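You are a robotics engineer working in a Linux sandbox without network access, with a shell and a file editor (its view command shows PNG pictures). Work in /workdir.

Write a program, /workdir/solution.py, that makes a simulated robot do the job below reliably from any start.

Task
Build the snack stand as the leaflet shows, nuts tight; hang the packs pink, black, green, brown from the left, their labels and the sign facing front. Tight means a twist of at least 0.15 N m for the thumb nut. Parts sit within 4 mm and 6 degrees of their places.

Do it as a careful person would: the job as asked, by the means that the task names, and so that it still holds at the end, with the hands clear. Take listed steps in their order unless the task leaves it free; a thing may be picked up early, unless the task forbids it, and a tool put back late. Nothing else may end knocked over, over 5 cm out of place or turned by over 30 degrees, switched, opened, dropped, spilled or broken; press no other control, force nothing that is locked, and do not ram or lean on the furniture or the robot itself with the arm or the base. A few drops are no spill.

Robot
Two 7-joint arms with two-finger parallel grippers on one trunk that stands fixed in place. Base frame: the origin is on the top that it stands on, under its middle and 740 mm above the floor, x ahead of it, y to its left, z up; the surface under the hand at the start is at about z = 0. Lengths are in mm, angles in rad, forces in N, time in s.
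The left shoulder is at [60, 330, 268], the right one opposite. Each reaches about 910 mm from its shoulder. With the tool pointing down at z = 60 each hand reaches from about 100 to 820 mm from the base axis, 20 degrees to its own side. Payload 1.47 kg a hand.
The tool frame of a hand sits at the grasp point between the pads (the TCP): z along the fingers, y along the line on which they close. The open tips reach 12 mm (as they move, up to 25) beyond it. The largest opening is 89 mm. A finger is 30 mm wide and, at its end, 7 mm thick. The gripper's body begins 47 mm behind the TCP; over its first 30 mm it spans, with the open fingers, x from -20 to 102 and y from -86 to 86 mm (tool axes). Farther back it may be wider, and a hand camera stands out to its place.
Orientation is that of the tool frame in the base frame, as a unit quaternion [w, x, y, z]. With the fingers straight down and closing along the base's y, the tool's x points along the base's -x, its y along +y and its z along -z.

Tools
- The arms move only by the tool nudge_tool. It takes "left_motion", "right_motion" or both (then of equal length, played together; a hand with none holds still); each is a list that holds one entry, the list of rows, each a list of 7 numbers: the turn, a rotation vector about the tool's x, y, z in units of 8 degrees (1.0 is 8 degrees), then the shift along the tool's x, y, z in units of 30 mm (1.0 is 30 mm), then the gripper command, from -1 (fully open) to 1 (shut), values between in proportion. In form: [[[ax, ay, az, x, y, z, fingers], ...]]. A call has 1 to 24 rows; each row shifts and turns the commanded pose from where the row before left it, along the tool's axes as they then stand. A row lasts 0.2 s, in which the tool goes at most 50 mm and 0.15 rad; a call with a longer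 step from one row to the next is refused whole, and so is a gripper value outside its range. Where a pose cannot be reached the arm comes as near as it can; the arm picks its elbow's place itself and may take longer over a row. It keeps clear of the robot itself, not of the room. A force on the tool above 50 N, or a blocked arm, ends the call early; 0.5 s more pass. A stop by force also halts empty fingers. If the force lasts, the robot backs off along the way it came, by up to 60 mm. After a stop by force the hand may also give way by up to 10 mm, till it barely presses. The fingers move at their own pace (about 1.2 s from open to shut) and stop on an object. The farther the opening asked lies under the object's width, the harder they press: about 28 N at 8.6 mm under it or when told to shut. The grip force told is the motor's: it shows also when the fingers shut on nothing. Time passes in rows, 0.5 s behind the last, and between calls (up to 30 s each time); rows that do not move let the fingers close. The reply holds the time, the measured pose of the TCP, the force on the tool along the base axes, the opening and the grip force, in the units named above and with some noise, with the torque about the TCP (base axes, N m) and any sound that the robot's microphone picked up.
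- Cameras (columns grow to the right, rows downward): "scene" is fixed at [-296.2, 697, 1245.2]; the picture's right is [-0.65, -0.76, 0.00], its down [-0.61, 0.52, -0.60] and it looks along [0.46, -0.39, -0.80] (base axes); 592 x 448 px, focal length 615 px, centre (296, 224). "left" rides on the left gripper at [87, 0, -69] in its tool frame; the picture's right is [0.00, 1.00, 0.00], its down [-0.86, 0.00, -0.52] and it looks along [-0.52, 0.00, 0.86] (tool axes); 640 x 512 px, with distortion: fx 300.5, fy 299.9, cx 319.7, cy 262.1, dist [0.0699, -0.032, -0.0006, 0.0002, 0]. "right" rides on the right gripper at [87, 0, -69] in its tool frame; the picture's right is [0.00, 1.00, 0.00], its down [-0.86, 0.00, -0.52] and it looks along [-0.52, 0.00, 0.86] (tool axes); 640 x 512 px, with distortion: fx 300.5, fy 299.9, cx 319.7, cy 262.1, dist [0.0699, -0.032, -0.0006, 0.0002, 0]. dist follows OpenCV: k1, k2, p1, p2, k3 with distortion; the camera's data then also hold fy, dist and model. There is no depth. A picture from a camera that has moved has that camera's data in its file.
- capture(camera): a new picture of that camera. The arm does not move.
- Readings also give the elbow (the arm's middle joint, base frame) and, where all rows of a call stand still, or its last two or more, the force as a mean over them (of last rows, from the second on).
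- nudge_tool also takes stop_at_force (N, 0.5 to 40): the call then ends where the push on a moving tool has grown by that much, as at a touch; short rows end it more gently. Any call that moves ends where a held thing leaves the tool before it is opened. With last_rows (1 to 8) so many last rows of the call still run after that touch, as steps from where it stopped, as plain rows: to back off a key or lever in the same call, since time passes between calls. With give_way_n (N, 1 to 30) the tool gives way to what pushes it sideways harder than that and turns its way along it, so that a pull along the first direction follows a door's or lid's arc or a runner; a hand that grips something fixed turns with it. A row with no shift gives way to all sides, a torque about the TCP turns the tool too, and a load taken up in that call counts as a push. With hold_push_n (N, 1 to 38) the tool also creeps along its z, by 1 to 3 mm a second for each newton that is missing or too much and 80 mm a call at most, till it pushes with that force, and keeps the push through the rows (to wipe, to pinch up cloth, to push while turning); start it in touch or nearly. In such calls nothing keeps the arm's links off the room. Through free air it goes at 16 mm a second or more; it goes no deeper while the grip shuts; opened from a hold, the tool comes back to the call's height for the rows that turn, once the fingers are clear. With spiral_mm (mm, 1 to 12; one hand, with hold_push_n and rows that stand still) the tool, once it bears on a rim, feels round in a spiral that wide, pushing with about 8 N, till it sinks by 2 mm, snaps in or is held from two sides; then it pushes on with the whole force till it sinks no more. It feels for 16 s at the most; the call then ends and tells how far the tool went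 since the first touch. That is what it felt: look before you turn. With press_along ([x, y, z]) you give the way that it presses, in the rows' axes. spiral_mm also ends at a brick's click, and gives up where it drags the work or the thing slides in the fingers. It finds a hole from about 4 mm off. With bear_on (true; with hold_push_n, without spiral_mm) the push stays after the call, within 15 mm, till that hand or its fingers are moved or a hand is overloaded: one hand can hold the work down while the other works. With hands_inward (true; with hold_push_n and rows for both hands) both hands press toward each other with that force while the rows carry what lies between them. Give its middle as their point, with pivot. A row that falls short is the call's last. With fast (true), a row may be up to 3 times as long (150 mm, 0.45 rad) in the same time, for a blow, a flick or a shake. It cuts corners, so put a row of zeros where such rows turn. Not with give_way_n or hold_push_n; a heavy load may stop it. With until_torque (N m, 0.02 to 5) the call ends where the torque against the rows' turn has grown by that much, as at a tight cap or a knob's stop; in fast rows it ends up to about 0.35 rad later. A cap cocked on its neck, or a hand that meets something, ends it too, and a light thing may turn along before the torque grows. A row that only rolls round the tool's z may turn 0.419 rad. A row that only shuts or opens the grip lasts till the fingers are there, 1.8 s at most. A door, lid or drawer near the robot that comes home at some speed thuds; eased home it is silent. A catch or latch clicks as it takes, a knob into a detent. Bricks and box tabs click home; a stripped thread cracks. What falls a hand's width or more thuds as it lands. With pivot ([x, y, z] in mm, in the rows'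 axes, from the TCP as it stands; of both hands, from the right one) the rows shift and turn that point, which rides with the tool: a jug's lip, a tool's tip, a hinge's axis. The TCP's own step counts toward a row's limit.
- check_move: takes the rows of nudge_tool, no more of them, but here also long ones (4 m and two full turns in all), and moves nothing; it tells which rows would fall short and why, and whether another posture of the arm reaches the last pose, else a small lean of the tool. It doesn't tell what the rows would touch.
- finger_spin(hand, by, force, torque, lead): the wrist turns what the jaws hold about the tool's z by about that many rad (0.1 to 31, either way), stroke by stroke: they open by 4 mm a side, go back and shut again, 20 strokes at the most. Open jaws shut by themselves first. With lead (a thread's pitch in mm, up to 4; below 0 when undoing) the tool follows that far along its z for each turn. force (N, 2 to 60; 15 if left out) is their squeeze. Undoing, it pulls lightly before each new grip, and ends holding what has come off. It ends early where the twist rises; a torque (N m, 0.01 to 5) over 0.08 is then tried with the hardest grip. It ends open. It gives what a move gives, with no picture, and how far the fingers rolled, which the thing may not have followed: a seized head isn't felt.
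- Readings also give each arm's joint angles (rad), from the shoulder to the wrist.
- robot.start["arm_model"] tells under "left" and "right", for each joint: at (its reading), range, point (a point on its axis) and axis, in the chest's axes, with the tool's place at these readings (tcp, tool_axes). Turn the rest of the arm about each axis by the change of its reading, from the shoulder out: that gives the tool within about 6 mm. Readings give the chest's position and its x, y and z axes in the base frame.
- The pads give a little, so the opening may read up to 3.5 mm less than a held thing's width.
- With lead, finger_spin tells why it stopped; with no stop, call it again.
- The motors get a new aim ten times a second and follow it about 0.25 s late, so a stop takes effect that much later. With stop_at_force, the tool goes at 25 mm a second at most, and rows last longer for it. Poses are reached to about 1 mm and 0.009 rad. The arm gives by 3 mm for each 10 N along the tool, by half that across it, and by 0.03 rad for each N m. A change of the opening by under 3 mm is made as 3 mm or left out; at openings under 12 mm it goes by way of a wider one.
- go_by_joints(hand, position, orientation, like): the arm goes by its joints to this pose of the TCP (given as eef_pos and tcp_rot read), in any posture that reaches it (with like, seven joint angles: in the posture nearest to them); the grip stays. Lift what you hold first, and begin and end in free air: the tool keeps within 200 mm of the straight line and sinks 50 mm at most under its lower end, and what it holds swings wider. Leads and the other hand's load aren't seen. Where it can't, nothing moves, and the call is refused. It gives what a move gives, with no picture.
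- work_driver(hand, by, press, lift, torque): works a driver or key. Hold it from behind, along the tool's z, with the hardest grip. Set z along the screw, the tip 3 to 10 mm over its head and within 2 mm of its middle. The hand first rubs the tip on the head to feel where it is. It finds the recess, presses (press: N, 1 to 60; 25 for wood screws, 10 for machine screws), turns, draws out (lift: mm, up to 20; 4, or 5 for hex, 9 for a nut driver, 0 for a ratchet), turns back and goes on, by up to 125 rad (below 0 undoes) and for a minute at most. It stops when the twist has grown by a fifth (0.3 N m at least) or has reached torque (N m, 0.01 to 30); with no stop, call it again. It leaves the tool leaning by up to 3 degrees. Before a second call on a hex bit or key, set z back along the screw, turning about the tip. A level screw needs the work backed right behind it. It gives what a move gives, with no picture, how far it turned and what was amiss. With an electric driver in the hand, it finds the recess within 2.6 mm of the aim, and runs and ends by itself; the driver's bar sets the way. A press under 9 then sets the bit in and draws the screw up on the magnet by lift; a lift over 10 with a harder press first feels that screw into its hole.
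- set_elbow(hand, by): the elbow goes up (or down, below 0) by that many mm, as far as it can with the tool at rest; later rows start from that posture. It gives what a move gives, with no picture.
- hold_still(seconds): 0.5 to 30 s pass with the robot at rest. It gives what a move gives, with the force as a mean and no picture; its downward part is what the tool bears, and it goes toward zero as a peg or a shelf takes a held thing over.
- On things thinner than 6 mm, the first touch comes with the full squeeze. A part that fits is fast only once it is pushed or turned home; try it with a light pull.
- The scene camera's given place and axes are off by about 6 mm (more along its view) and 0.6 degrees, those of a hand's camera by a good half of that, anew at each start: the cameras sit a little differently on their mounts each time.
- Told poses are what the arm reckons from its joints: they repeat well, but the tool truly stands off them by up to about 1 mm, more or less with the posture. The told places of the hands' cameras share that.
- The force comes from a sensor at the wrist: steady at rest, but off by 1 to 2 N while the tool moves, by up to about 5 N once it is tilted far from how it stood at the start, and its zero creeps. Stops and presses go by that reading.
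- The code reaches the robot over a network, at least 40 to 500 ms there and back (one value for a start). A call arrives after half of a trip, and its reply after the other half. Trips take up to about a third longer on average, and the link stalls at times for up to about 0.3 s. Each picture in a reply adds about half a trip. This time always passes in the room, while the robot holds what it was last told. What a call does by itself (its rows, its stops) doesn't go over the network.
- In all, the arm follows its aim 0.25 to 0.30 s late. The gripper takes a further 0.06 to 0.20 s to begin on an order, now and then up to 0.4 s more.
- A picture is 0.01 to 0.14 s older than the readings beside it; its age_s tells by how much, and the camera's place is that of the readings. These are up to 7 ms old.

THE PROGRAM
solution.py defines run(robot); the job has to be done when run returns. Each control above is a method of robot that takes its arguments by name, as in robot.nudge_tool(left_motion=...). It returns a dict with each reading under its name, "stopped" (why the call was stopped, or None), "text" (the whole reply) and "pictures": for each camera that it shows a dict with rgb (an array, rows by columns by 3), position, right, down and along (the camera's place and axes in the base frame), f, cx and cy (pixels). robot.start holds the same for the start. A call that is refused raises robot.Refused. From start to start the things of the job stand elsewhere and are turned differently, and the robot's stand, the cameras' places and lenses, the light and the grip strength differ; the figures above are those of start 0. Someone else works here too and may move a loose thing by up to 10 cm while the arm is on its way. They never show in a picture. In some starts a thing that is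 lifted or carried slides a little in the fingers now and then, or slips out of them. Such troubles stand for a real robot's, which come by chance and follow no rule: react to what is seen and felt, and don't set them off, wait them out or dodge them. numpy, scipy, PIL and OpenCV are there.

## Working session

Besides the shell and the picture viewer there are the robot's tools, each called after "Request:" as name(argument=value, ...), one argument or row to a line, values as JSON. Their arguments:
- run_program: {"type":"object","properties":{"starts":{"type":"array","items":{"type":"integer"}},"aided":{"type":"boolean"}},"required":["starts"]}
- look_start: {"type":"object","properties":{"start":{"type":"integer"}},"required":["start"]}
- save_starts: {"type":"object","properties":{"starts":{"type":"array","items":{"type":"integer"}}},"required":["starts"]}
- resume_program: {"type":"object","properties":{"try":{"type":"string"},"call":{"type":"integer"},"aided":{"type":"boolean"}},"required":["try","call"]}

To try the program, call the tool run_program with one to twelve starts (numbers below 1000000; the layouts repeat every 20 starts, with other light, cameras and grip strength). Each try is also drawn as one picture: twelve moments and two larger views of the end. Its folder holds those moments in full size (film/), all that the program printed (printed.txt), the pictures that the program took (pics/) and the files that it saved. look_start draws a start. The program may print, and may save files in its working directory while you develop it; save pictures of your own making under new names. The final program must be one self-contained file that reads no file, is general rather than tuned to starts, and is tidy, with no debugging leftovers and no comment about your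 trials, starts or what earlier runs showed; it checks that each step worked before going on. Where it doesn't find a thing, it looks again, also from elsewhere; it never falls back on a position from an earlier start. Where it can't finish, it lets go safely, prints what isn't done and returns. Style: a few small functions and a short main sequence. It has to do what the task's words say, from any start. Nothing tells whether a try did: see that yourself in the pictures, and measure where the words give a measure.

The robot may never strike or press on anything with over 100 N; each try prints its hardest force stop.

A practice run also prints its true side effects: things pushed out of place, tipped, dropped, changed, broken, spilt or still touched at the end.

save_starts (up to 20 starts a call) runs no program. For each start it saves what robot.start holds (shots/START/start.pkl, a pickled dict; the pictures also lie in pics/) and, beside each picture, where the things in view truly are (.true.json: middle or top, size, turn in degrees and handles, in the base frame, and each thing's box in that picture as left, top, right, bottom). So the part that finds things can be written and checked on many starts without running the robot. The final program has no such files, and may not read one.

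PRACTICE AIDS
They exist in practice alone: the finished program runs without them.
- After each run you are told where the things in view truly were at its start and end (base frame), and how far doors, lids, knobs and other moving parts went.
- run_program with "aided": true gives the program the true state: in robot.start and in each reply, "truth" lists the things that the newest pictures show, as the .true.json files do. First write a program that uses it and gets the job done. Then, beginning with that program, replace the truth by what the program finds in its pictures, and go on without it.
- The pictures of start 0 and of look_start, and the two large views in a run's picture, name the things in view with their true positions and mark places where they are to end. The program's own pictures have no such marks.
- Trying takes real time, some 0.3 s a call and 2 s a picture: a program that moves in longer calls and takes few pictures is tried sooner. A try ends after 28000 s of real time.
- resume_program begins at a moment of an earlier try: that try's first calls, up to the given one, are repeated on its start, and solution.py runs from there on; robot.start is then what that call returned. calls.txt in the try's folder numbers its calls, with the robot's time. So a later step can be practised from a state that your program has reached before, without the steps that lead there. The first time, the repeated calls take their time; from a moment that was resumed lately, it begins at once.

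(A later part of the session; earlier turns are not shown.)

```bash
cd /workdir && echo 103; awk '/PRINT hook: there is no room/{f=1} f' runs/056_start103/log.txt | grep -v "spot\|fallen\|go_by\|picture" | grep -v "rail check" | cut -c1-170 | awk '/snatch/{f=1} f' | head -48; for s in 108 112; do echo $s;  grep -A22 snatch runs/056_start$s/log.txt | grep -v "picture\|go_by" | cut -c1-150 | sed -n '1,2p;5,6p;9,18p'; done
```

```text
103
    * snatch 26.81 [ 512.3 -227.3   28.9] y-30.0 z[ 0.165 -0.095] [475.8 302.   58.9] y36.8 z[0.153 0.114]
  #631 l nudge1 t1692.1 p[ 503.8 -224.4  170.5] y-0.1 z[ 0.154 -0.004] w37.1/0 F[-0.9  0.1  0.6] M[-0.04 -0.12 -0.08]    
    * hook check [ 510.3 -223.3   32.5] y-179.1 z[-0.336 -0.004] 0.73 [ 0.344 -0.23   0.017 -0.161 -1.15  -0.66 ]
  #634 l nudge9 t1699.7 p[ 512.5 -227.2   53.7] y150.4 z[ 0.185 -0.086] w37.1/0 F[-1.  -0.1  0.3] M[ 0.01 -0.14 -0.06]  {'stop_at_force': 6}  
  #635 l nudge9 t1702.4 p[ 511.9 -227.2   28.9] y150.4 z[ 0.185 -0.086] w37.1/0 F[-0.8 -0.1  0.7] M[ 0.01 -0.1  -0.06]  {'stop_at_force': 6}  
  #636 l nudge1 t1704.2 p[ 512.  -227.2   29.4] y150.4 z[ 0.185 -0.086] w17.3/28 F[-0.3  0.2  1.2] M[-0.02 -0.09 -0.07]    
  #637 l nudge7 t1706.5 p[ 512.2 -226.7   54. ] y150.4 z[ 0.185 -0.086] w17.3/28 F[-0.7  0.1  0.4] M[-0.02 -0.1  -0.07]    
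  #638 l nudge2 t1707.8 p[ 511.9 -226.5   99. ] y150.4 z[ 0.185 -0.086] w17.3/28 F[-0.8 -0.1  0.1] M[ 0.   -0.12 -0.07]    
    * hook in hand [451.1 287.5 107. ] y-113.1 z[-0.133 -0.33 ] 0.05 [ 0.265  0.029  0.411 -0.108 -0.033  0.081]
    * hook slid? [457.5 292.8  99.2] y-114.5 z[ 0.048 -0.176] 0.06 0.13 [ 7.825 -0.387  8.885  0.847 14.058  0.059]
  #643 l nudge2 t1716.9 p[476.  301.7  74.2] y-143.3 z[0.154 0.118] w17.3/28 F[-1.   0.2  0.5] M[-0.06 -0.13 -0.1 ]    
  #644 l nudge17 t1721.3 p[475.1 301.5  59.3] y-143.4 z[0.154 0.118] w17.3/28 F[-1.2  0.4  2.5] M[-0.09 -0.08 -0.1 ]  {'stop_at_force': 2.5}  
  #645 l nudge1 t1722.8 p[475.1 301.2  58.3] y-143.3 z[0.154 0.118] w37.1/0 F[-0.8  0.1  0.5] M[-0.05 -0.12 -0.1 ]    
  #646 l nudge6 t1724.9 p[475.4 301.2 118.8] y-143.4 z[0.154 0.118] w37.1/0 F[-0.9  0.2  0.4] M[-0.06 -0.12 -0.11]    
    * round up hook [493. 315.  43.] [504.4 323.5  49.3] y45.9 z[-0.745 -0.537] 0.53
    * round up hook [491. 298.  20.] [489.6 301.   35.2] y96.6 z[ 0.072 -0.164] 0.43
  #659 l nudge1 t1772.6 p[492.2 315.3 196.9] y25.1 z[0.137 0.063] w88.7/0 F[-0.8  0.1  0.6] M[-0.05 -0.11 -0.09]    
  #667 r nudge1 t1788.2 p[ 160.5 -329.9  599.7] y120.3 z[-0.001 -0.002] w88.7/0 F[-1.   0.4  1. ] M[-0.06 -0.15 -0.03]    
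    * round up hook [492. 315.  45.] [501.9 323.1  52.8] y-152.7 z[-0.654 -0.553] 0.79
    * round up hook [487. 314.  24.] [488.3 314.4  39.8] y-84.0 z[-0.063  0.007] 0.41
    * round up hook [478. 324.  11.] [466.3 315.   15. ] y-164.4 z[0.743 0.602] 0.41
  #690 l nudge1 t1875.3 p[487.2 313.6 178. ] y75.2 z[0.04  0.147] w88.7/0 F[-0.9  0.   0.8] M[-0.03 -0.13 -0.11]    
  #701 r nudge1 t1900.0 p[ 160.  -330.5  600.1] y120.0 z[-0.003  0.002] w88.7/0 F[-1.2  1.1  1. ] M[-0.14 -0.18 -0.02]    
    * round up hook [491. 303.  13.] [482.1 292.6  19.4] y-139.2 z[0.607 0.667] 0.56
    * round up hook [471. 291.  13.] [460.  301.3  13.5] y-134.4 z[ 0.715 -0.699] 0.42
    * round up hook [475. 301.  13.] [464.9 289.2  13.9] y-43.6 z[0.663 0.743] 0.41
  #722 l nudge1 t1997.4 p[471.6 290.4 166.6] y124.9 z[-0.089  0.127] w88.7/0 F[-0.8 -0.1  0.7] M[-0.04 -0.14 -0.11]    
  #730 r nudge1 t2016.9 p[ 159.8 -330.5  600.3] y120.2 z[0.003 0.001] w88.7/0 F[-0.9  1.   0.9] M[-0.15 -0.15 -0.02]    
    * round up hook [503. 317.  22.] [491.5 308.6  17.3] y-50.7 z[0.771 0.557] 0.56
PRINT hook: a hook is not to be found
  #741 l nudge1 t2070.9 p[159.9 330.  599.5] y-120.0 z[0.001 0.003] w88.7/0 F[-1.  -0.2  0.5] M[ 0.01 -0.17 -0.07]    
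  #749 r nudge1 t2090.6 p[ 159.7 -330.2  600. ] y120.1 z[ 0.002 -0.004] w88.7/0 F[-0.8  0.7  0.9] M[-0.09 -0.13 -0.02]    
    * round up hook [ 350. -428.   18.] [ 350.8 -434.3    3.6] y11.8 z[-0.02   0.386] 0.61
  #770 l nudge1 t2159.6 p[ 350.4 -349.4  211.8] y-90.3 z[ 0.002 -0.404] w88.7/0 F[-1.3 -0.2  0.8] M[ 0.05 -0.19  0.03]    
    * round up hook [492. 315.  47.] [497.6 320.1  60.6] y-143.3 z[-0.365 -0.349] 0.66
    * round up hook [493. 315.  41.] [481.6 306.2  37.8] y56.6 z[0.775 0.591] 0.42
  #787 l nudge1 t2213.6 p[491.1 314.3 200.6] y25.1 z[0.141 0.066] w88.7/0 F[-1.5 -0.2  0.8] M[ 0.   -0.22 -0.08]    
  #795 r nudge1 t2229.2 p[ 160.2 -330.4  600. ] y119.9 z[ 0.004 -0.   ] w88.7/0 F[-0.9  0.6  1. ] M[-0.08 -0.15 -0.03]    
    * round up hook [ 349. -431.    8.] [ 344.2 -427.8   22.1] y20.0 z[ 0.345 -0.202] 0.71
  #811 l nudge1 t2276.4 p[ 288.7 -380.1  202. ] y-39.9 z[ 0.307 -0.257] w88.7/0 F[-1.7 -0.3  0.8] M[ 0.05 -0.2   0.02]    
  #822 r nudge1 t2297.9 p[ 160.2 -329.4  600. ] y120.3 z[0.001 0.002] w88.7/0 F[-0.9  0.9  1.3] M[-0.12 -0.15 -0.03]    
    * round up hook [493. 315.  45.] [502.6 323.5  53. ] y-150.2 z[-0.658 -0.538] 0.73
    * round up hook [479. 323.   9.] [467.7 313.6  12.3] y-161.1 z[0.754 0.611] 0.4
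  #838 l nudge1 t2359.2 p[492.7 314.7 198.4] y75.1 z[0.035 0.15 ] w88.7/0 F[-1.3 -0.5  0.7] M[ 0.02 -0.19 -0.1 ]    
  #849 r nudge1 t2383.9 p[ 160.3 -330.8  600.7] y120.1 z[0.004 0.002] w88.7/0 F[-1.   0.4  1. ] M[-0.05 -0.17 -0.03]    
    * round up hook [493. 315.  45.] [503.  322.9  52.8] y-146.4 z[-0.662 -0.528] 0.75
    * round up hook [476. 308.  20.] [477.5 312.6  34.4] y-147.2 z[-0.129 -0.315] 0.39
    * round up hook [475. 299.  18.] [464.7 288.4  20.1] y-47.3 z[0.701 0.701] 0.39
108
    * snatch 33.21 [ 397.3 -101.6   33.8] y-165.0 z[0. 0.] [415.4 212.8  58.5] y49.0 z[-0. -0.]
  #465 l nudge1 t1130.0 p[405.3 -98.9 168.8] y0.1 z[0.157 0.   ] w43.2/0 F[-0.5 -0.1 -0.6] M[ 0.02 -0.06 -0.03]    
  #470 l nudge9 t1137.5 p[ 397.1 -101.7   33.6] y15.9 z[-0.002 -0.   ] w43.2/0 F[-0.6  0.  -0.4] M[ 0.02 -0.07 -0.02]  {'stop_at_force': 6}  
  #471 l nudge1 t1139.2 p[ 397.1 -101.7   33.8] y15.9 z[-0.002 -0.   ] w33.3/28 F[-0.4  0.   0.1] M[ 0.02 -0.04 -0.02]    
    * hook in hand [379.9 195.   83.7] y-118.7 z[ 0.877 -0.48 ] 0.52 [-0.138 -0.14   0.162 -0.21   1.442  1.007]
    * hook slid? [380.1 195.4  83.9] y-119.0 z[ 0.875 -0.485] 0.53 0.53 [-0.019 -0.371 -0.271 -0.718  2.059  1.294]
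  #479 l nudge2 t1153.3 p[415.7 213.4  73.2] y-129.9 z[-0.021 -0.016] w33.3/28 F[-0.3 -0.1 -0.6] M[ 0.03 -0.03 -0.02]    
  #480 l nudge17 t1157.4 p[415.7 212.3  58.8] y-129.9 z[-0.021 -0.016] w33.3/28 F[-0.6 -0.3 -0.4] M[ 0.06 -0.09 -0.02]  {'stop_at_force': 2.5} stopped
  #481 l nudge1 t1158.5 p[415.6 212.4  58.7] y-129.9 z[-0.021 -0.016] w42.9/0 F[-0.6 -0.3 -0.4] M[ 0.06 -0.08 -0.01]    
  #482 l nudge6 t1160.4 p[415.5 212.4 118.5] y-129.9 z[-0.021 -0.016] w42.9/0 F[-0.6 -0.1 -0.7] M[ 0.03 -0.07 -0.02]    
112
```

```bash
cd /workdir && echo 106; awk '/PRINT thumb nut: the thumb nut doesn.t sit/{f=1} /-- step 7/{f=0} f' runs/056_start106/log.txt | grep -v "spot\|fallen\|  #\|round up hook" | cut -c1-170 | uniq | awk '/enter/{printf "%s ",$3; next} {print}'| head -40;  echo 115; grep -B12 -A8 "PRINT thumb nut: there is no free way" runs/056_start115/log.txt | grep -v picture | cut -c1-190; for s in 103 112 115; do echo $s; grep "plan" runs/056_start$s/log.txt | grep 25.6 | cut -c1-150; done
```

```text
106
PRINT thumb nut: the thumb nut doesn't sit as it should
    * plan lying 0 25.6 [ 272.5 -207.3  217. ] y-100.0 z[-0.123 -0.696] [438.3 385.7  50.9] y79.8 z[-0.125 -0.696]
    * thumb nut check [ 271.7 -215.8  198. ] y0.2 z[-0.  0.] 0.79 [ 0.579  0.624  0.002  0.005 -0.007 -0.184]
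    * thumb nut in hand [430.5 342.7  90. ] y169.7 z[-0.178 -0.984] 0.65 [-0.146 -0.025 -0.001  0.09  -0.225 -0.006]
    * thumb nut slid? [430.5 343.1  89.8] y168.6 z[-0.172 -0.975] 0.65 0.69 [ 2.815 -0.097  1.108  0.044 -8.05  -0.289]
    * plan seat 0 25.6 [430.1 340.2  58.6] y79.8 z[0.143 0.796] [ 277.3 -201.4  218.8] y67.1 z[-0.226 -0.542]
    * thumb nut check [433.9 369.5  42.9] y169.6 z[-0.176 -0.984] 0.8 [ 1.4    0.393 -2.169  1.357  0.239  0.016]
    * thumb nut in hand [ 261.7 -238.4  237.1] y147.3 z[-0.012 -0.029] 0.84 [-1.473  0.027 -0.592  0.088  1.735 -0.115]
    * rail check [247.4 -27.4 177.2] y7.2 z[0.012 0.002] 0.65 [-0.228 -0.249 -0.241  0.004  0.791 -0.034]
7.63 7.83 7.73 7.63 7.53 7.63 7.43 7.73 7.53 7.43 7.33 7.63 PRINT thumb nut: the thumb nut doesn't go in
    * thumb nut in hand [433.7 369.6 102.5] y169.6 z[-0.178 -0.984] 0.77 [-0.441 -0.006  0.214 -0.053  0.588  0.057]
-0.42     * round up thumb nut [432. 362.  43.] [430.9 356.   43.3] y-44.4 z[0.122 0.992] 0.78
    * round up thumb nut [432. 362.  43.] [433.2 367.6  42.9] y-9.8 z[-0.176 -0.984] 0.83
    * plan seat 0 25.6 [428.4 340.8  58.4] y80.1 z[0.145 0.796] [ 277.6 -201.6  218.4] y67.6 z[-0.237 -0.543]
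    * thumb nut check [433.3 368.1  42.8] y-76.7 z[-0.182 -0.983] 0.77 [ 0.048 -0.031 -0.499  0.302 -0.444  0.012]
    * thumb nut in hand [ 261.5 -238.9  236.6] y-112.8 z[ 0.011 -0.005] 0.8 [-0.415  0.018  0.011  0.057  0.384 -0.1  ]
    * rail check [247.2 -27.5 177.1] y7.4 z[0.015 0.002] 0.65 [-0.214 -0.088 -0.018 -0.018  0.175  0.177]
7.46 7.26 7.36 7.26 5.36 7.26 7.36 7.56 7.16 7.06 7.46 7.26 PRINT thumb nut: the thumb nut doesn't go in
    * thumb nut in hand [ 261.5 -238.8  235.9] y-112.8 z[ 0.007 -0.003] 0.81 [-0.317  0.004  0.118 -0.115  0.381  0.061]
    * rail check [247.3 -27.2 176.9] y7.4 z[0.017 0.003] 0.64 [ 0.215  0.332 -0.231  0.005  0.158  0.083]
7.21 7.51 7.61 7.51 7.71 7.51 7.61 7.51 6.91 7.71 7.61 PRINT thumb nut: the thumb nut doesn't go in
    * thumb nut in hand [ 262.2 -239.   236.4] y-112.9 z[ 0.01  -0.002] 0.83 [-0.25  -0.041  0.091  0.023  0.252  0.053]
    * rail check [247.6 -26.9 176.9] y7.5 z[0.017 0.003] 0.64 [ 0.274  0.27   0.035 -0.016 -0.002  0.032]
2.8     * thumb nut check [ 271.1 -214.8  191.1] y-112.8 z[-0.007  0.004] 0.6 [ 0.024 -1.293 -0.027  0.488 -0.059 -0.   ]
== s5 after call 445 t995.4 cpu558
115
  #484 l nudge1 t1481.1 p[ 207.6 -110.6  222.3] y-35.0 z[ 0.335 -0.231] w35.9/0 F[-0.3 -0.3  0.1] M[ 0.05 -0.02  0.03]    
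    * plan seat 0 25.6 [ 261.5 -153.9   53.7] y176.3 z[ 0.569 -0.103] [ 274.1 -200.1  223.8] y59.0 z[-0.297 -0.505]
  #485 l nudge1 t1483.4 p[ 207.6 -110.6  222.3] y-35.0 z[ 0.335 -0.231] w35.9/0 F[-0.3 -0.2  0. ] M[ 0.04 -0.02  0.03]    
  #486 l go_by t1485.6 p[ 226.8 -165.8  126.7] y-16.4 z[ 0.479 -0.131] w35.9/0 F[-0.1 -0.2 -0.3] M[0.04 0.   0.03] [ 1.3  0.2  0.1  2.2 -0.8  0.7 -1.4]   
  #487 l go_by t1487.0 p[ 261.8 -154.1   98.5] y-3.8 z[ 0.568 -0.105] w35.9/0 F[-0.6 -0.2 -0.1] M[ 0.04 -0.07  0.04] [ 1.3  0.3  0.   2.2 -1.   0.7 -1.1]   
    * thumb nut check [ 269.3 -156.9   22.8] y74.2 z[0.008 0.041] 0.83 [-0.896  1.932 -0.076 -0.46  -0.764  0.165]
  #489 l nudge5 t1489.4 p[ 258.9 -154.4   78.6] y-3.9 z[ 0.582 -0.094] w35.9/0 F[-0.5 -0.4 -0.3] M[ 0.06 -0.07  0.06]  {'stop_at_force': 6}  
  #490 l nudge9 t1492.1 p[ 259.6 -154.8   53.4] y-3.9 z[ 0.582 -0.094] w35.9/0 F[-0.6 -0.1 -0.2] M[ 0.02 -0.07  0.03]  {'stop_at_force': 6}  
  #491 l nudge1 t1493.8 p[ 259.5 -154.8   53.3] y-3.9 z[ 0.582 -0.094] w25.2/28 F[-0.6 -0.2  0. ] M[ 0.02 -0.06  0.04]    
  #492 l nudge7 t1496.0 p[ 260.  -154.6   77.9] y-4.0 z[ 0.581 -0.094] w25.2/28 F[-0.3  0.1 -0.5] M[-0.02 -0.05  0.  ]    
  #493 l nudge2 t1497.3 p[ 259.2 -154.   123.2] y-3.9 z[ 0.581 -0.091] w25.2/28 F[-0.4 -0.6  0. ] M[ 0.07 -0.02  0.07]    
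PRINT thumb nut: there is no free way for the thumb nut
  #494 l nudge12 t1530.5 p[ 259.9 -154.8  168.1] y-4.0 z[ 0.581 -0.094] w25.2/28 F[-0.2  0.2 -0.9] M[-0.02  0.01  0.01]  {'stop_at_force': 12}  
  #495 l go_by t1533.7 p[ 219.  -101.3  155.1] y56.5 z[ 0.38  -0.014] w25.2/28 F[-0.1 -0.1  0.1] M[0.02 0.01 0.02] [ 1.3  0.   0.1  2.3 -0.5  0.8 -0.5] UNLIKE [ 1.4  0.  -0.1  2.3 -0.5  0.8 
  #496 l go_by t1536.0 p[ 192.9 -143.4  315.4] y143.0 z[ 0.057 -0.141] w25.2/28 F[-0.1 -0.3 -0.3] M[0.05 0.   0.  ] [ 1.2 -0.1  0.1  1.9 -0.   1.2  0.7]   
  #497 l go_by t1537.9 p[ 207.4 -230.   281.1] y-162.7 z[-0.17  -0.334] w25.2/28 F[-0.1  0.  -0.2] M[0. 0. 0.] [1.1 0.1 0.1 1.8 0.3 0.9 1.4]   
  #498 l go_by t1539.4 p[ 261.5 -221.2  328.9] y-121.0 z[-0.299 -0.509] w25.2/28 F[-0.3  0.4 -0.3] M[-0.05 -0.01  0.04] [1.  0.1 0.  1.8 0.7 1.  1.8]   
  #499 l go_by t1540.6 p[ 261.2 -222.   268.3] y-121.1 z[-0.294 -0.505] w25.2/28 F[ 0.   0.2 -0.3] M[-0.01  0.03  0.01] [1.  0.2 0.  1.9 0.7 0.9 1.7]   
    * thumb nut in hand [ 256.3 -231.4  237. ] y-41.0 z[-0.024  0.011] 0.82 [ 0.181 -0.156  0.401 -0.855  0.04   0.877]
103
    * plan seat 0 25.6 [241.4 297.   33.1] y-70.1 z[-0.071  0.189] [298.9 144.7 222. ] y102.3 z[ 0.054 -0.2  ]
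    * plan seat 0 25.6 [247.4 237.7  30.6] y20.0 z[-0.008  0.005] [ 315.4 -238.6  218.4] y82.3 z[0.002 0.002]
    * plan seat 0 25.6 [373.2  98.7  29.1] y65.1 z[-0.091 -0.187] [ 316.  -233.8  221. ] y82.3 z[-0.026 -0.204]
    * plan lying 0 25.6 [ 319.  -233.4  216.9] y-120.0 z[-0.354 -0.612] [460.3 379.5  50.8] y96.9 z[ 0.084 -0.702]
    * plan seat 0 25.6 [465.1 343.1  65.9] y96.9 z[-0.097  0.803] [ 294.5 -247.7  209.8] y-157.7 z[0.544 0.225]
112
    * plan seat 0 25.6 [251.6 286.5  33.1] y120.0 z[-0.103  0.178] [328.3 177.8 221. ] y100.4 z[-0.032  0.205]
    * plan seat 0 25.6 [254.1 350.5  33.1] y-60.2 z[-0.105  0.173] [ 330.  -192.7  221. ] y80.3 z[-0.03  -0.205]
    * plan seat 0 25.6 [405.8  96.5  29.6] y-0.2 z[ 0.087 -0.027] [ 337.1 -211.   214.2] y-59.6 z[-0.1   0.18]
    * plan seat 0 25.6 [393.6  92.1  33. ] y-37.1 z[-0.027  0.238] [ 332.5 -191.6  220.8] y60.2 z[-0.197 -0.353]
    * plan lying 0 25.6 [ 333.2 -191.3  217.1] y-120.0 z[-0.354 -0.612] [480.  397.2  50.9] y87.8 z[-0.027 -0.707]
    * plan seat 0 25.6 [478.7 359.7  59.8] y87.8 z[0.031 0.808] [ 317.1 -208.7  211.1] y-140.1 z[0.442 0.379]
115
    * plan seat 0 25.6 [224.8 279.8  33.1] y-30.2 z[-0.174  0.1  ] [274.9 166.5 221.6] y-80.8 z[-0.032  0.205]
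    * plan seat 0 25.6 [202.9 399.4  31.7] y-31.6 z[-0.17  -0.115] [ 269.6 -204.5  221.7] y79.2 z[-0.034 -0.205]
    * plan seat 0 25.6 [ 261.5 -153.9   53.7] y176.3 z[ 0.569 -0.103] [ 274.1 -200.1  223.8] y59.0 z[-0.297 -0.505]
    * plan lying 0 25.6 [ 272.  -201.8  217. ] y-120.0 z[-0.354 -0.612] [413.5 407.8  50.9] y90.0 z[-0.001 -0.707]
    * plan seat 0 25.6 [413.7 370.   59.4] y89.9 z[0.001 0.809] [ 256.6 -219.4  211.5] y-141.2 z[0.449 0.371]
```

```bash
cd /workdir; wc -l src/*.py; cat build.py
```

```text
    74 src/a_geom.py
   159 src/b_cam.py
   225 src/c_world.py
   237 src/d_arm.py
    63 src/dev0.py
   121 src/e_fit.py
    37 src/f_parts.py
   102 src/g_find.py
   215 src/h_hands.py
   237 src/i_job.py
   304 src/j_small.py
    92 src/k_main.py
    24 src/kin0.py
    80 src/zdev.py
  1970 total
# build.py [dev]: solution.py from src (notes stripped); with dev: notes kept + logging wrappers
import glob,re,sys
dev=len(sys.argv)>1
s=''.join(open(f).read() for f in sorted(glob.glob('/workdir/src/[a-y]_*.py')))
if dev: s+='\n\n'+open('/workdir/src/zdev.py').read()+'\n'+open('/workdir/exp.py').read()
else: s=re.sub(r'^ *note\(.*\)\n','',s,flags=re.M); assert 'note(' not in s
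open('/workdir/solution.py','w').write(s); compile(s,'solution.py','exec'); print(len(s.split('\n')),'lines',len(s),'chars')
```

```bash
cd /workdir; cat src/j_small.py
```

```text
# ---------------------------------------------------------------- nuts and hooks

TIGHT = 0.2  # N m: the twist that is asked for, with a margin for the sensor


def settle(job, part):
    """Sets a small part down on what lies right under it: pictures tell its height less well than its place."""
    gaps = []
    for ground in (job.walls, job.board, job.base):
        points, (low, high) = apply(inv(ground.rest) @ part.rest, part.balls()[:, None, :3]), ground.bounds.swapaxes(0, 1)
        gaps += list((points - high)[((points > low) & (points < high))[..., :2].all(-1), 2])
    part.rest = shift(z=-min((gap for gap in gaps if abs(gap) < 3.8), default=0)) @ part.rest


def sightings(job, model, pictures, near, reach):
    """The scores and poses at which the pictures show a small part like the model, within that reach of a place."""
    seeds, found = [], []
    for spot in model.spots(pictures) + model.spots(pictures, 0.3):
        if norm(spot[:2, 3] - near[:2]) < reach and all(norm(spot[:3, 3] - seed) > 7 for seed in seeds):
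            seeds.append(spot[:3, 3])
            levels = [0] + [top - 2 for ground, top in ((job.base, 22), (job.board, 30))
                            if ground.distance(seeds[-1] + top * Z) < 8]
            guesses = [shift(z=level) @ spot @ way for level in levels for way in model.ways]
            pose, score = best_fit(model, guesses, pictures, model.slack)
            depth, across, _ = apply(inv(job.leaflet.rest) @ pose, model.core)
            if score > 0.2 and -8 < apply(pose, model.core)[2] < 70 and (depth < -12 or abs(across) > 215):
                found.append((score, pose))
    return found


def letdowns(job, place):
    """How often no part could be measured or grasped at that place."""
    return sum(norm(place - other) < 15 for other in job.letdowns)


def round_up(job, pictures, near=np.zeros(3), reach=np.inf):
    """Gives the loose nuts and hooks, the likeliest first, the places at which the pictures show them within that reach."""
    def rank(entry):
        middle = apply(entry[1], kind[0].core)
        return job.board.distance(middle, 999.0) / 2000 + letdowns(job, middle) / 4 - entry[0]

    for kind in (job.nuts, job.hooks):
        loose = [part for part in kind if not part.fitted]
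        found = sightings(job, kind[0], pictures, near, reach + 15) if loose else []
        found += [(min(part.score, 0.5), part.rest) for part in loose
                  if part.rest is not None and norm(part.middle - near) > reach]
        found.sort(key=lambda entry: -entry[0])
        middles = [apply(pose, kind[0].core) for _, pose in found]
        found = [(score, pose) for k, (score, pose) in enumerate(found)
                 if all(norm(middles[k] - other) > (13 if score >= 0.5 else 22) for other in middles[:k])]
        for part, (part.score, part.rest) in zip(loose, sorted(found, key=rank) + 4 * [(0.0, None)]):
            if part.rest is not None:
                settle(job, part)
                note("round up", part.name, part.middle.round(), part.rest, part.score)


def inspect(job, kind):
    """Looks at the likeliest loose part of a kind from close by, or for it anew. Gives those that it could measure."""
    first = next(part for part in kind if not part.fitted)
    for attempt in range(6):
        if first.rest is not None:
            near = first.middle
            round_up(job, look(job.left, near, yaws=np.array(AROUND) + 25 * attempt, count=3), near, 60)
            if measured := [part for part in kind if not part.fitted and part.score > 0.55]:
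                return measured
            job.letdowns.append(near)
        if first.rest is None or attempt % 2:
            round_up(job, overview(job.left, 40 * attempt) + (overview(job.right, 40 * attempt) if attempt else []))
    raise Failed(f"a {first.name} is not to be found")


def offer(part, goal):
    """Carries a part to just beside its goal, where the camera sees both. Gives the picture."""
    (arm, grip), = part.grips.items()
    poses = approach(goal @ inv(grip))
    if not any(arm.travel(frame(at=-aside * unit(poses[0][:3, 0] * (1, 1, 0))) @ poses[0], poses) for aside in (25, 12, 0)):
        raise Failed(f"there is no free way for the {part.name}")
    return regard(arm, part)


def plan_snatch(job, part):
    """A plan to grip a part from any side, with the jaws round all that lies between them, and to set it on the block."""
    points, grasps = part.balls()[:, :3], []
    under = inv(part.rest) @ flat(np.r_[part.middle[:2], apply(part.rest, points)[:, 2].min()])
    for side in (under @ turn(Z, yaw) for yaw in range(0, 360, 15)):
        x, y, _ = apply(inv(side), points).T
        low, high = np.sort(y[np.abs(x) < 25])[[0, -1]]
        grasps += [(cost + (high - low) / 5, high - low, side @ shift(y=(low + high) / 2) @ tool)
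                   for cost, _, tool in SNATCHES]
    stops = [job.board.rest @ flat(30 * Z, yaw) @ inv(under) for yaw in range(0, 360, 30)]
    return plan_grasp(job.left, part, stops, rise=70, grasps=grasps)


def choose(job, measured, seats, lies):
    """One of the measured parts and a plan for it: to a seat, else onto the posts' block, to be taken anew from there.

    A part that has no room for a proper grasp at the second try either is gripped anyhow."""
    small = job.nuts + job.hooks + [job.walls]
    for skew, aim, part in itertools.product((0, 7, -7, 14, -14), ("seat", "upright", "lying", "as it is"), measured):
        stops = [job.board.rest @ shift(z=30) @ lie for lie in lies]
        stops = [stop for stop in stops if clearance(small, placed(stop, part.balls()), [part]).min() > 3]
        lying = [stop for stop in stops if (abs(stop[2, 2]) < 0.1 if part in job.nuts else stop[1, 2] > 0.8)]
        goals = {"seat": seats if skew == 0 else [], "upright": [stop for stop in stops if stop[2, 2] > 0.9],
                 "lying": lying if part.middle[2] < 33 or part.rest[1, 2] < 0.7 else [],
                 "as it is": [stop for stop in stops if part.fitted and stop[:3, 2] @ part.rest[:3, 2] > 0.9]}[aim]
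        if goals and (plan := plan_grasp(job.left, part, goals, skew, rise=70)):
            note("plan", aim, skew, plan[1], part.rest @ plan[0], plan[2] @ plan[0])
            return part, aim, skew, plan
    for part in measured:
        if letdowns(job, part.middle) and (plan := plan_snatch(job, part)):
            note("snatch", plan[1], part.rest @ plan[0], plan[2] @ plan[0])
            return part, "anyhow", 0, plan
    job.letdowns += [part.middle for part in measured]
    raise Failed(f"there is no room to grasp a {measured[0].name}")


def fetch(job, part, kind, seats, lies):
    """Takes a part that sits amiss, or a loose one of its kind, so that it can go to one of the seats: then its goal.

    A nut's faces look alike, so one that was set down on the way keeps the pose that it was given."""
    arm = job.left
    park(job.right)
    for stops in range(4):
        measured = [part] if part.fitted or stops and kind is job.nuts else inspect(job, kind)
        arm.grip(part.grasps[0][1] + SPARE)
        chosen, aim, skew, (grasp, width, part.goal) = choose(job, measured, seats, lies)
        part.rest, chosen.rest = chosen.rest, part.rest
        take(part, {arm: grasp @ turn(Z, skew)}, width, width + SPARE, (2, 2, 0.1, 1, 1, 3),
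             leeway=width - 10 if aim == "anyhow" else 2)
        part.grips[arm] = inv(grasp)
        carry(part, shift(z=24) @ part.pose, 4)
        carry(part, shift(z=46) @ part.pose, 30)
        if aim == "seat":
            return
        offer(part, part.goal)
        carry(part, shift(z=15) @ part.goal)
        lower(part, part.goal, 2.5)
        let_go(part, width + SPARE)
    raise Failed(f"the {part.name} can't be turned as needed")


def set_nut(job, nut, hole):
    """Sets a nut on the stud in a hole of the rail, down to the thread. One that sinks past that is upside down."""
    if nut.fitted and nut.middle[2] < job.rail.rest[2, 3] + 17:
        nut.rest = flat(nut.middle - 6 * Z) @ OVERTURNED
    if not nut.grips:
        fetch(job, nut, job.nuts, [job.rail.rest @ hole @ flat(14 * Z, yaw) for yaw in range(0, 360, 20)], NUT_LIES)
    pictures = offer(nut, nut.goal)
    job.rail.check(pictures, STANDING)
    post, _ = fit(Thing("post", [("any", [STUD])]), job.rail.rest @ hole @ shift(z=-172), pictures,
                  (0.5, 0.5, 0.1, 0.01, 0.01, 0.01), reaches=(4, 2.5, 2), spacing=1.5)
    seat = enter(nut, dither(flat(apply(post, (0, 0, 186)), yaw_of(nut.goal)), 0.9, 0.9), 9)
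    let_go(nut, 36)
    verify(nut, seat, [job.left], (1, 1, 3, 2, 2, 0.1))


def run_down(arm):
    """Turns the nut in the hand down in short strokes, for the rail leaves little room, and gives the twist reached.

    Each stroke presses down, so that the loose post doesn't turn along."""
    def tool(angle, press=0.0):
        return shift(z=-press) @ start @ turn(Z, angle)

    def reach_back(angle):
        arm.grip(33)
        arm.move(tool(angle))

    start, most = arm.aim, 0.0
    stroke = [(tool(-23), 0), (tool(-23, 4), 0), (tool(0, 4), 0), (tool(23, 4), 0),
              (tool(23), 0), (tool(23), 33), (tool(0), 33), (tool(-23), 33)]
    reach_back(-23)
    for _ in range(25):
        if play({arm: 3 * stroke}, until_torque=0.12):
            reach_back(-23)
            zero = arm.torque[2]
            play({arm: stroke[:2]})
            for angle in range(-19, 23, 4):
                arm.move(tool(angle, 4))
                if (most := max(most, arm.torque[2] - zero)) > 1.4 * TIGHT:
                    break
            arm.move(shift(z=4) @ arm.aim)
            if most > TIGHT:
                break
            reach_back(-23)
    reach_back(0)
    return most


def tighten(job, nut, hole):
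    plate = job.rail.rest @ hole @ shift(z=8)
    arm = job.left if plate[1, 3] > job.rail.rest[1, 3] else job.right
    park(arm.other)
    grasp = grasp_at(np.r_[nut.rest[:2, 3], plate[2, 3] + 5], 26, yaw_of(plate) - 90 * np.sign(hole[1, 3]))
    take(nut, {arm: inv(nut.rest) @ grasp}, 25.6, 36, (2, 2, 0.3, 0.1, 0.1, 0.1), [turn(Z, 23), turn(Z, -23)])
    nut.grips = {}
    most = run_down(arm)
    note("twist", most)
    arm.narrowest = -np.inf
    arm.move(shift(z=60) @ arm.aim, 12)
    verify(nut, flat(np.r_[nut.rest[:2, 3], plate[2, 3]]), [arm], (1.5, 1.5, 3, 1, 1, 0.1))
    if most <= TIGHT:
        raise Failed("a nut doesn't get tight")


def set_hook(job, hook, notch):
    """Sets a hook astride the rail beside its notch, then into the notch."""
    if not hook.grips:
        fetch(job, hook, job.hooks, [job.rail.rest @ notch], HOOK_LIES)
    job.rail.check(offer(hook, job.rail.rest @ notch), STANDING)
    beside = shift(0, -7 * np.sign(notch[1, 3]), 6)
    astride = enter(hook, dither(job.rail.rest @ notch @ beside @ shift(z=4), 1, 0, 7), 15) @ shift(z=-4)
    feel_height(hook, astride)
    carry(hook, shift(z=3) @ hook.pose)
    enter(hook, [goal for y in (0, 0.5) for goal in dither(astride @ inv(beside) @ shift(y=y), 0, 1, 7)], 6)
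    let_go(hook, 24)
    verify(hook, job.rail.rest @ notch, [job.left], (1.5, 2, 2, 3, 3, 3), (3, 3, 3, 6, 8, 8))


# ---------------------------------------------------------------- packs

HOVERING = np.array([-84, 0, 59])
THREADING = ((-62, 0, 14), (-50, 0, 14), (-39, 0, 8), (-25.5, 0, 8))
HANGING = np.array([-25.5, 0, 2.7])


def watch(job, pack, hook):
    """Measures a pack in the right hand and its hook with the left hand's camera, from behind the stand if it gets there."""
    yaws = np.array((-150, -135, 180, -120) if job.right.aim[1, 3] < pack.pose[1, 3] else (165, 180, -165, -150, -135))
    behind = yaws if job.rail.rest[0, 0] > 0 else 180 - yaws
    job.left.grip(14)
    pictures = regard(job.right, pack, look(job.left, pack.pose[:3, 3], 290, 55, np.r_[behind, 180 - behind], 1))
    with contextlib.suppress(Failed):  # from the front, the pack hides the hook
        hook.check(pictures, (2, 1, 0.5, 1, 2, 3))


def plan_rescue(job, pack):
    """A plan to stand a lying pack in the tray or on the bare table about it, else to lay it there in better reach."""
    around = [spot[:3, 3] for spot in dither(flat(np.r_[apply(pack.rest, -60 * Z)[:2], 132.5]), 70, 70, 13)]
    places = job.slots + [place for place in around if norm(place - job.slots).min() > 95 and place[0] > 150]
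    upright = [flat(place, yaw) for yaw in sorted(range(-180, 180, 30), key=abs) for place in places]
    lying = [flat(place - 115 * Z, yaw) @ turn(Y, 82) @ inv(POUCH) @ way
             for yaw in (90, 60, 120, 30, 0) for place in places for way in BOTH_WAYS]
    others = [thing for thing in job.room if thing not in (job.walls, job.clutter)]
    for goals in (upright, lying):
        goals = [goal for goal in goals if clearance(others, placed(goal, pack.balls()), [pack]).min() > 8]
        if goals and (plan := plan_grasp(job.right, pack, goals, rise=80, grasps=POUCH_GRASPS)):
            note("stand up", pack.rest @ plan[0], plan[2], plan[2] @ plan[0])
            return plan
    raise Failed(f"there is no room to stand the {pack.name} up")


def stand_up(job, pack):
    """Takes a lying pack by the sides of its soft pouch, as deep as the fingers get, and sets it down as planned."""
    arm = job.right
    if not pack.grips:
        grasp, _, pack.goal = plan_rescue(job, pack)
        high, *_, there = approach(pack.rest @ grasp)
        pack.misses.append(there)
        arm.grip(89)
        if not arm.travel(high, [there, shift(z=80) @ there]):
            raise Failed(f"the right hand can't reach the {pack.name}")
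        arm.move(there, 3, stop_at_force=4)
        pack.origin, pack.grips[arm], arm.narrowest = pack.rest, inv(arm.here) @ pack.rest, 8
        play({arm: 2 * [(arm.aim, 0)]})
        carry(pack, shift(z=80) @ pack.pose, 10)
    above = shift(z=70) @ pack.goal
    bring(pack, [above], *(inv(above) @ shift(z=up) @ pack.goal for up in (0, 125)))
    lower(pack, shift(z=-10) @ pack.goal, 3)
    let_go(pack, 89, 125)
    pack.rest = pack.goal
    park(arm)
    survey(job)


def set_pack(job, pack, hook, notch):
    """The right hand threads a pack on a hook, unless it hangs there already."""
    def at(point):
        return frame(job.rail.rest[:3, :3], apply(hook.rest, point))

    arm, hook.rest = job.right, job.rail.rest @ notch
    for _ in range(2):
        if (pack.origin if pack.grips else pack.rest)[2, 2] < 0.7:
            stand_up(job, pack)
    if not pack.grips and norm((pack.rest - at(HANGING))[:3, 3]) > 25:
        park(job.left)
        if not (plan := plan_grasp(arm, pack, [at(HANGING)], rise=165, lead=frame(at=HOVERING - HANGING - 45 * Z))):
            raise Failed(f"there is no room to grasp the {pack.name}")
        take(pack, {arm: plan[0]}, 3.0, 20, (3, 1, 0.3, 0.3, 1, 3), [shift(z=165)])
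        carry(pack, shift(z=165) @ pack.pose, 10)
    if pack.grips:
        park(job.left)
        bring(pack, [at(HOVERING)], *(frame(at=point - HOVERING) for point in (THREADING[0], HANGING)))
        carry(pack, at(THREADING[0]), 5, stop_at_force=3)
        watch(job, pack, hook)
        carry(pack, at(THREADING[0]))
        if any(carry(pack, at(point), 2, stop_at_force=3) for point in THREADING[1:]) \
                or lower(pack, at(HANGING - 8 * Z), 3) < 2:
            for point in (*THREADING[::-1], HOVERING):
                carry(pack, at(point))
            raise Failed(f"the {pack.name} missed its hook")
        let_go(pack, 14)
    verify(pack, at(HANGING), [job.left], (6, 2, 2, 4, 4, 6), (15, 6, 5, 12, 12, 25))
```

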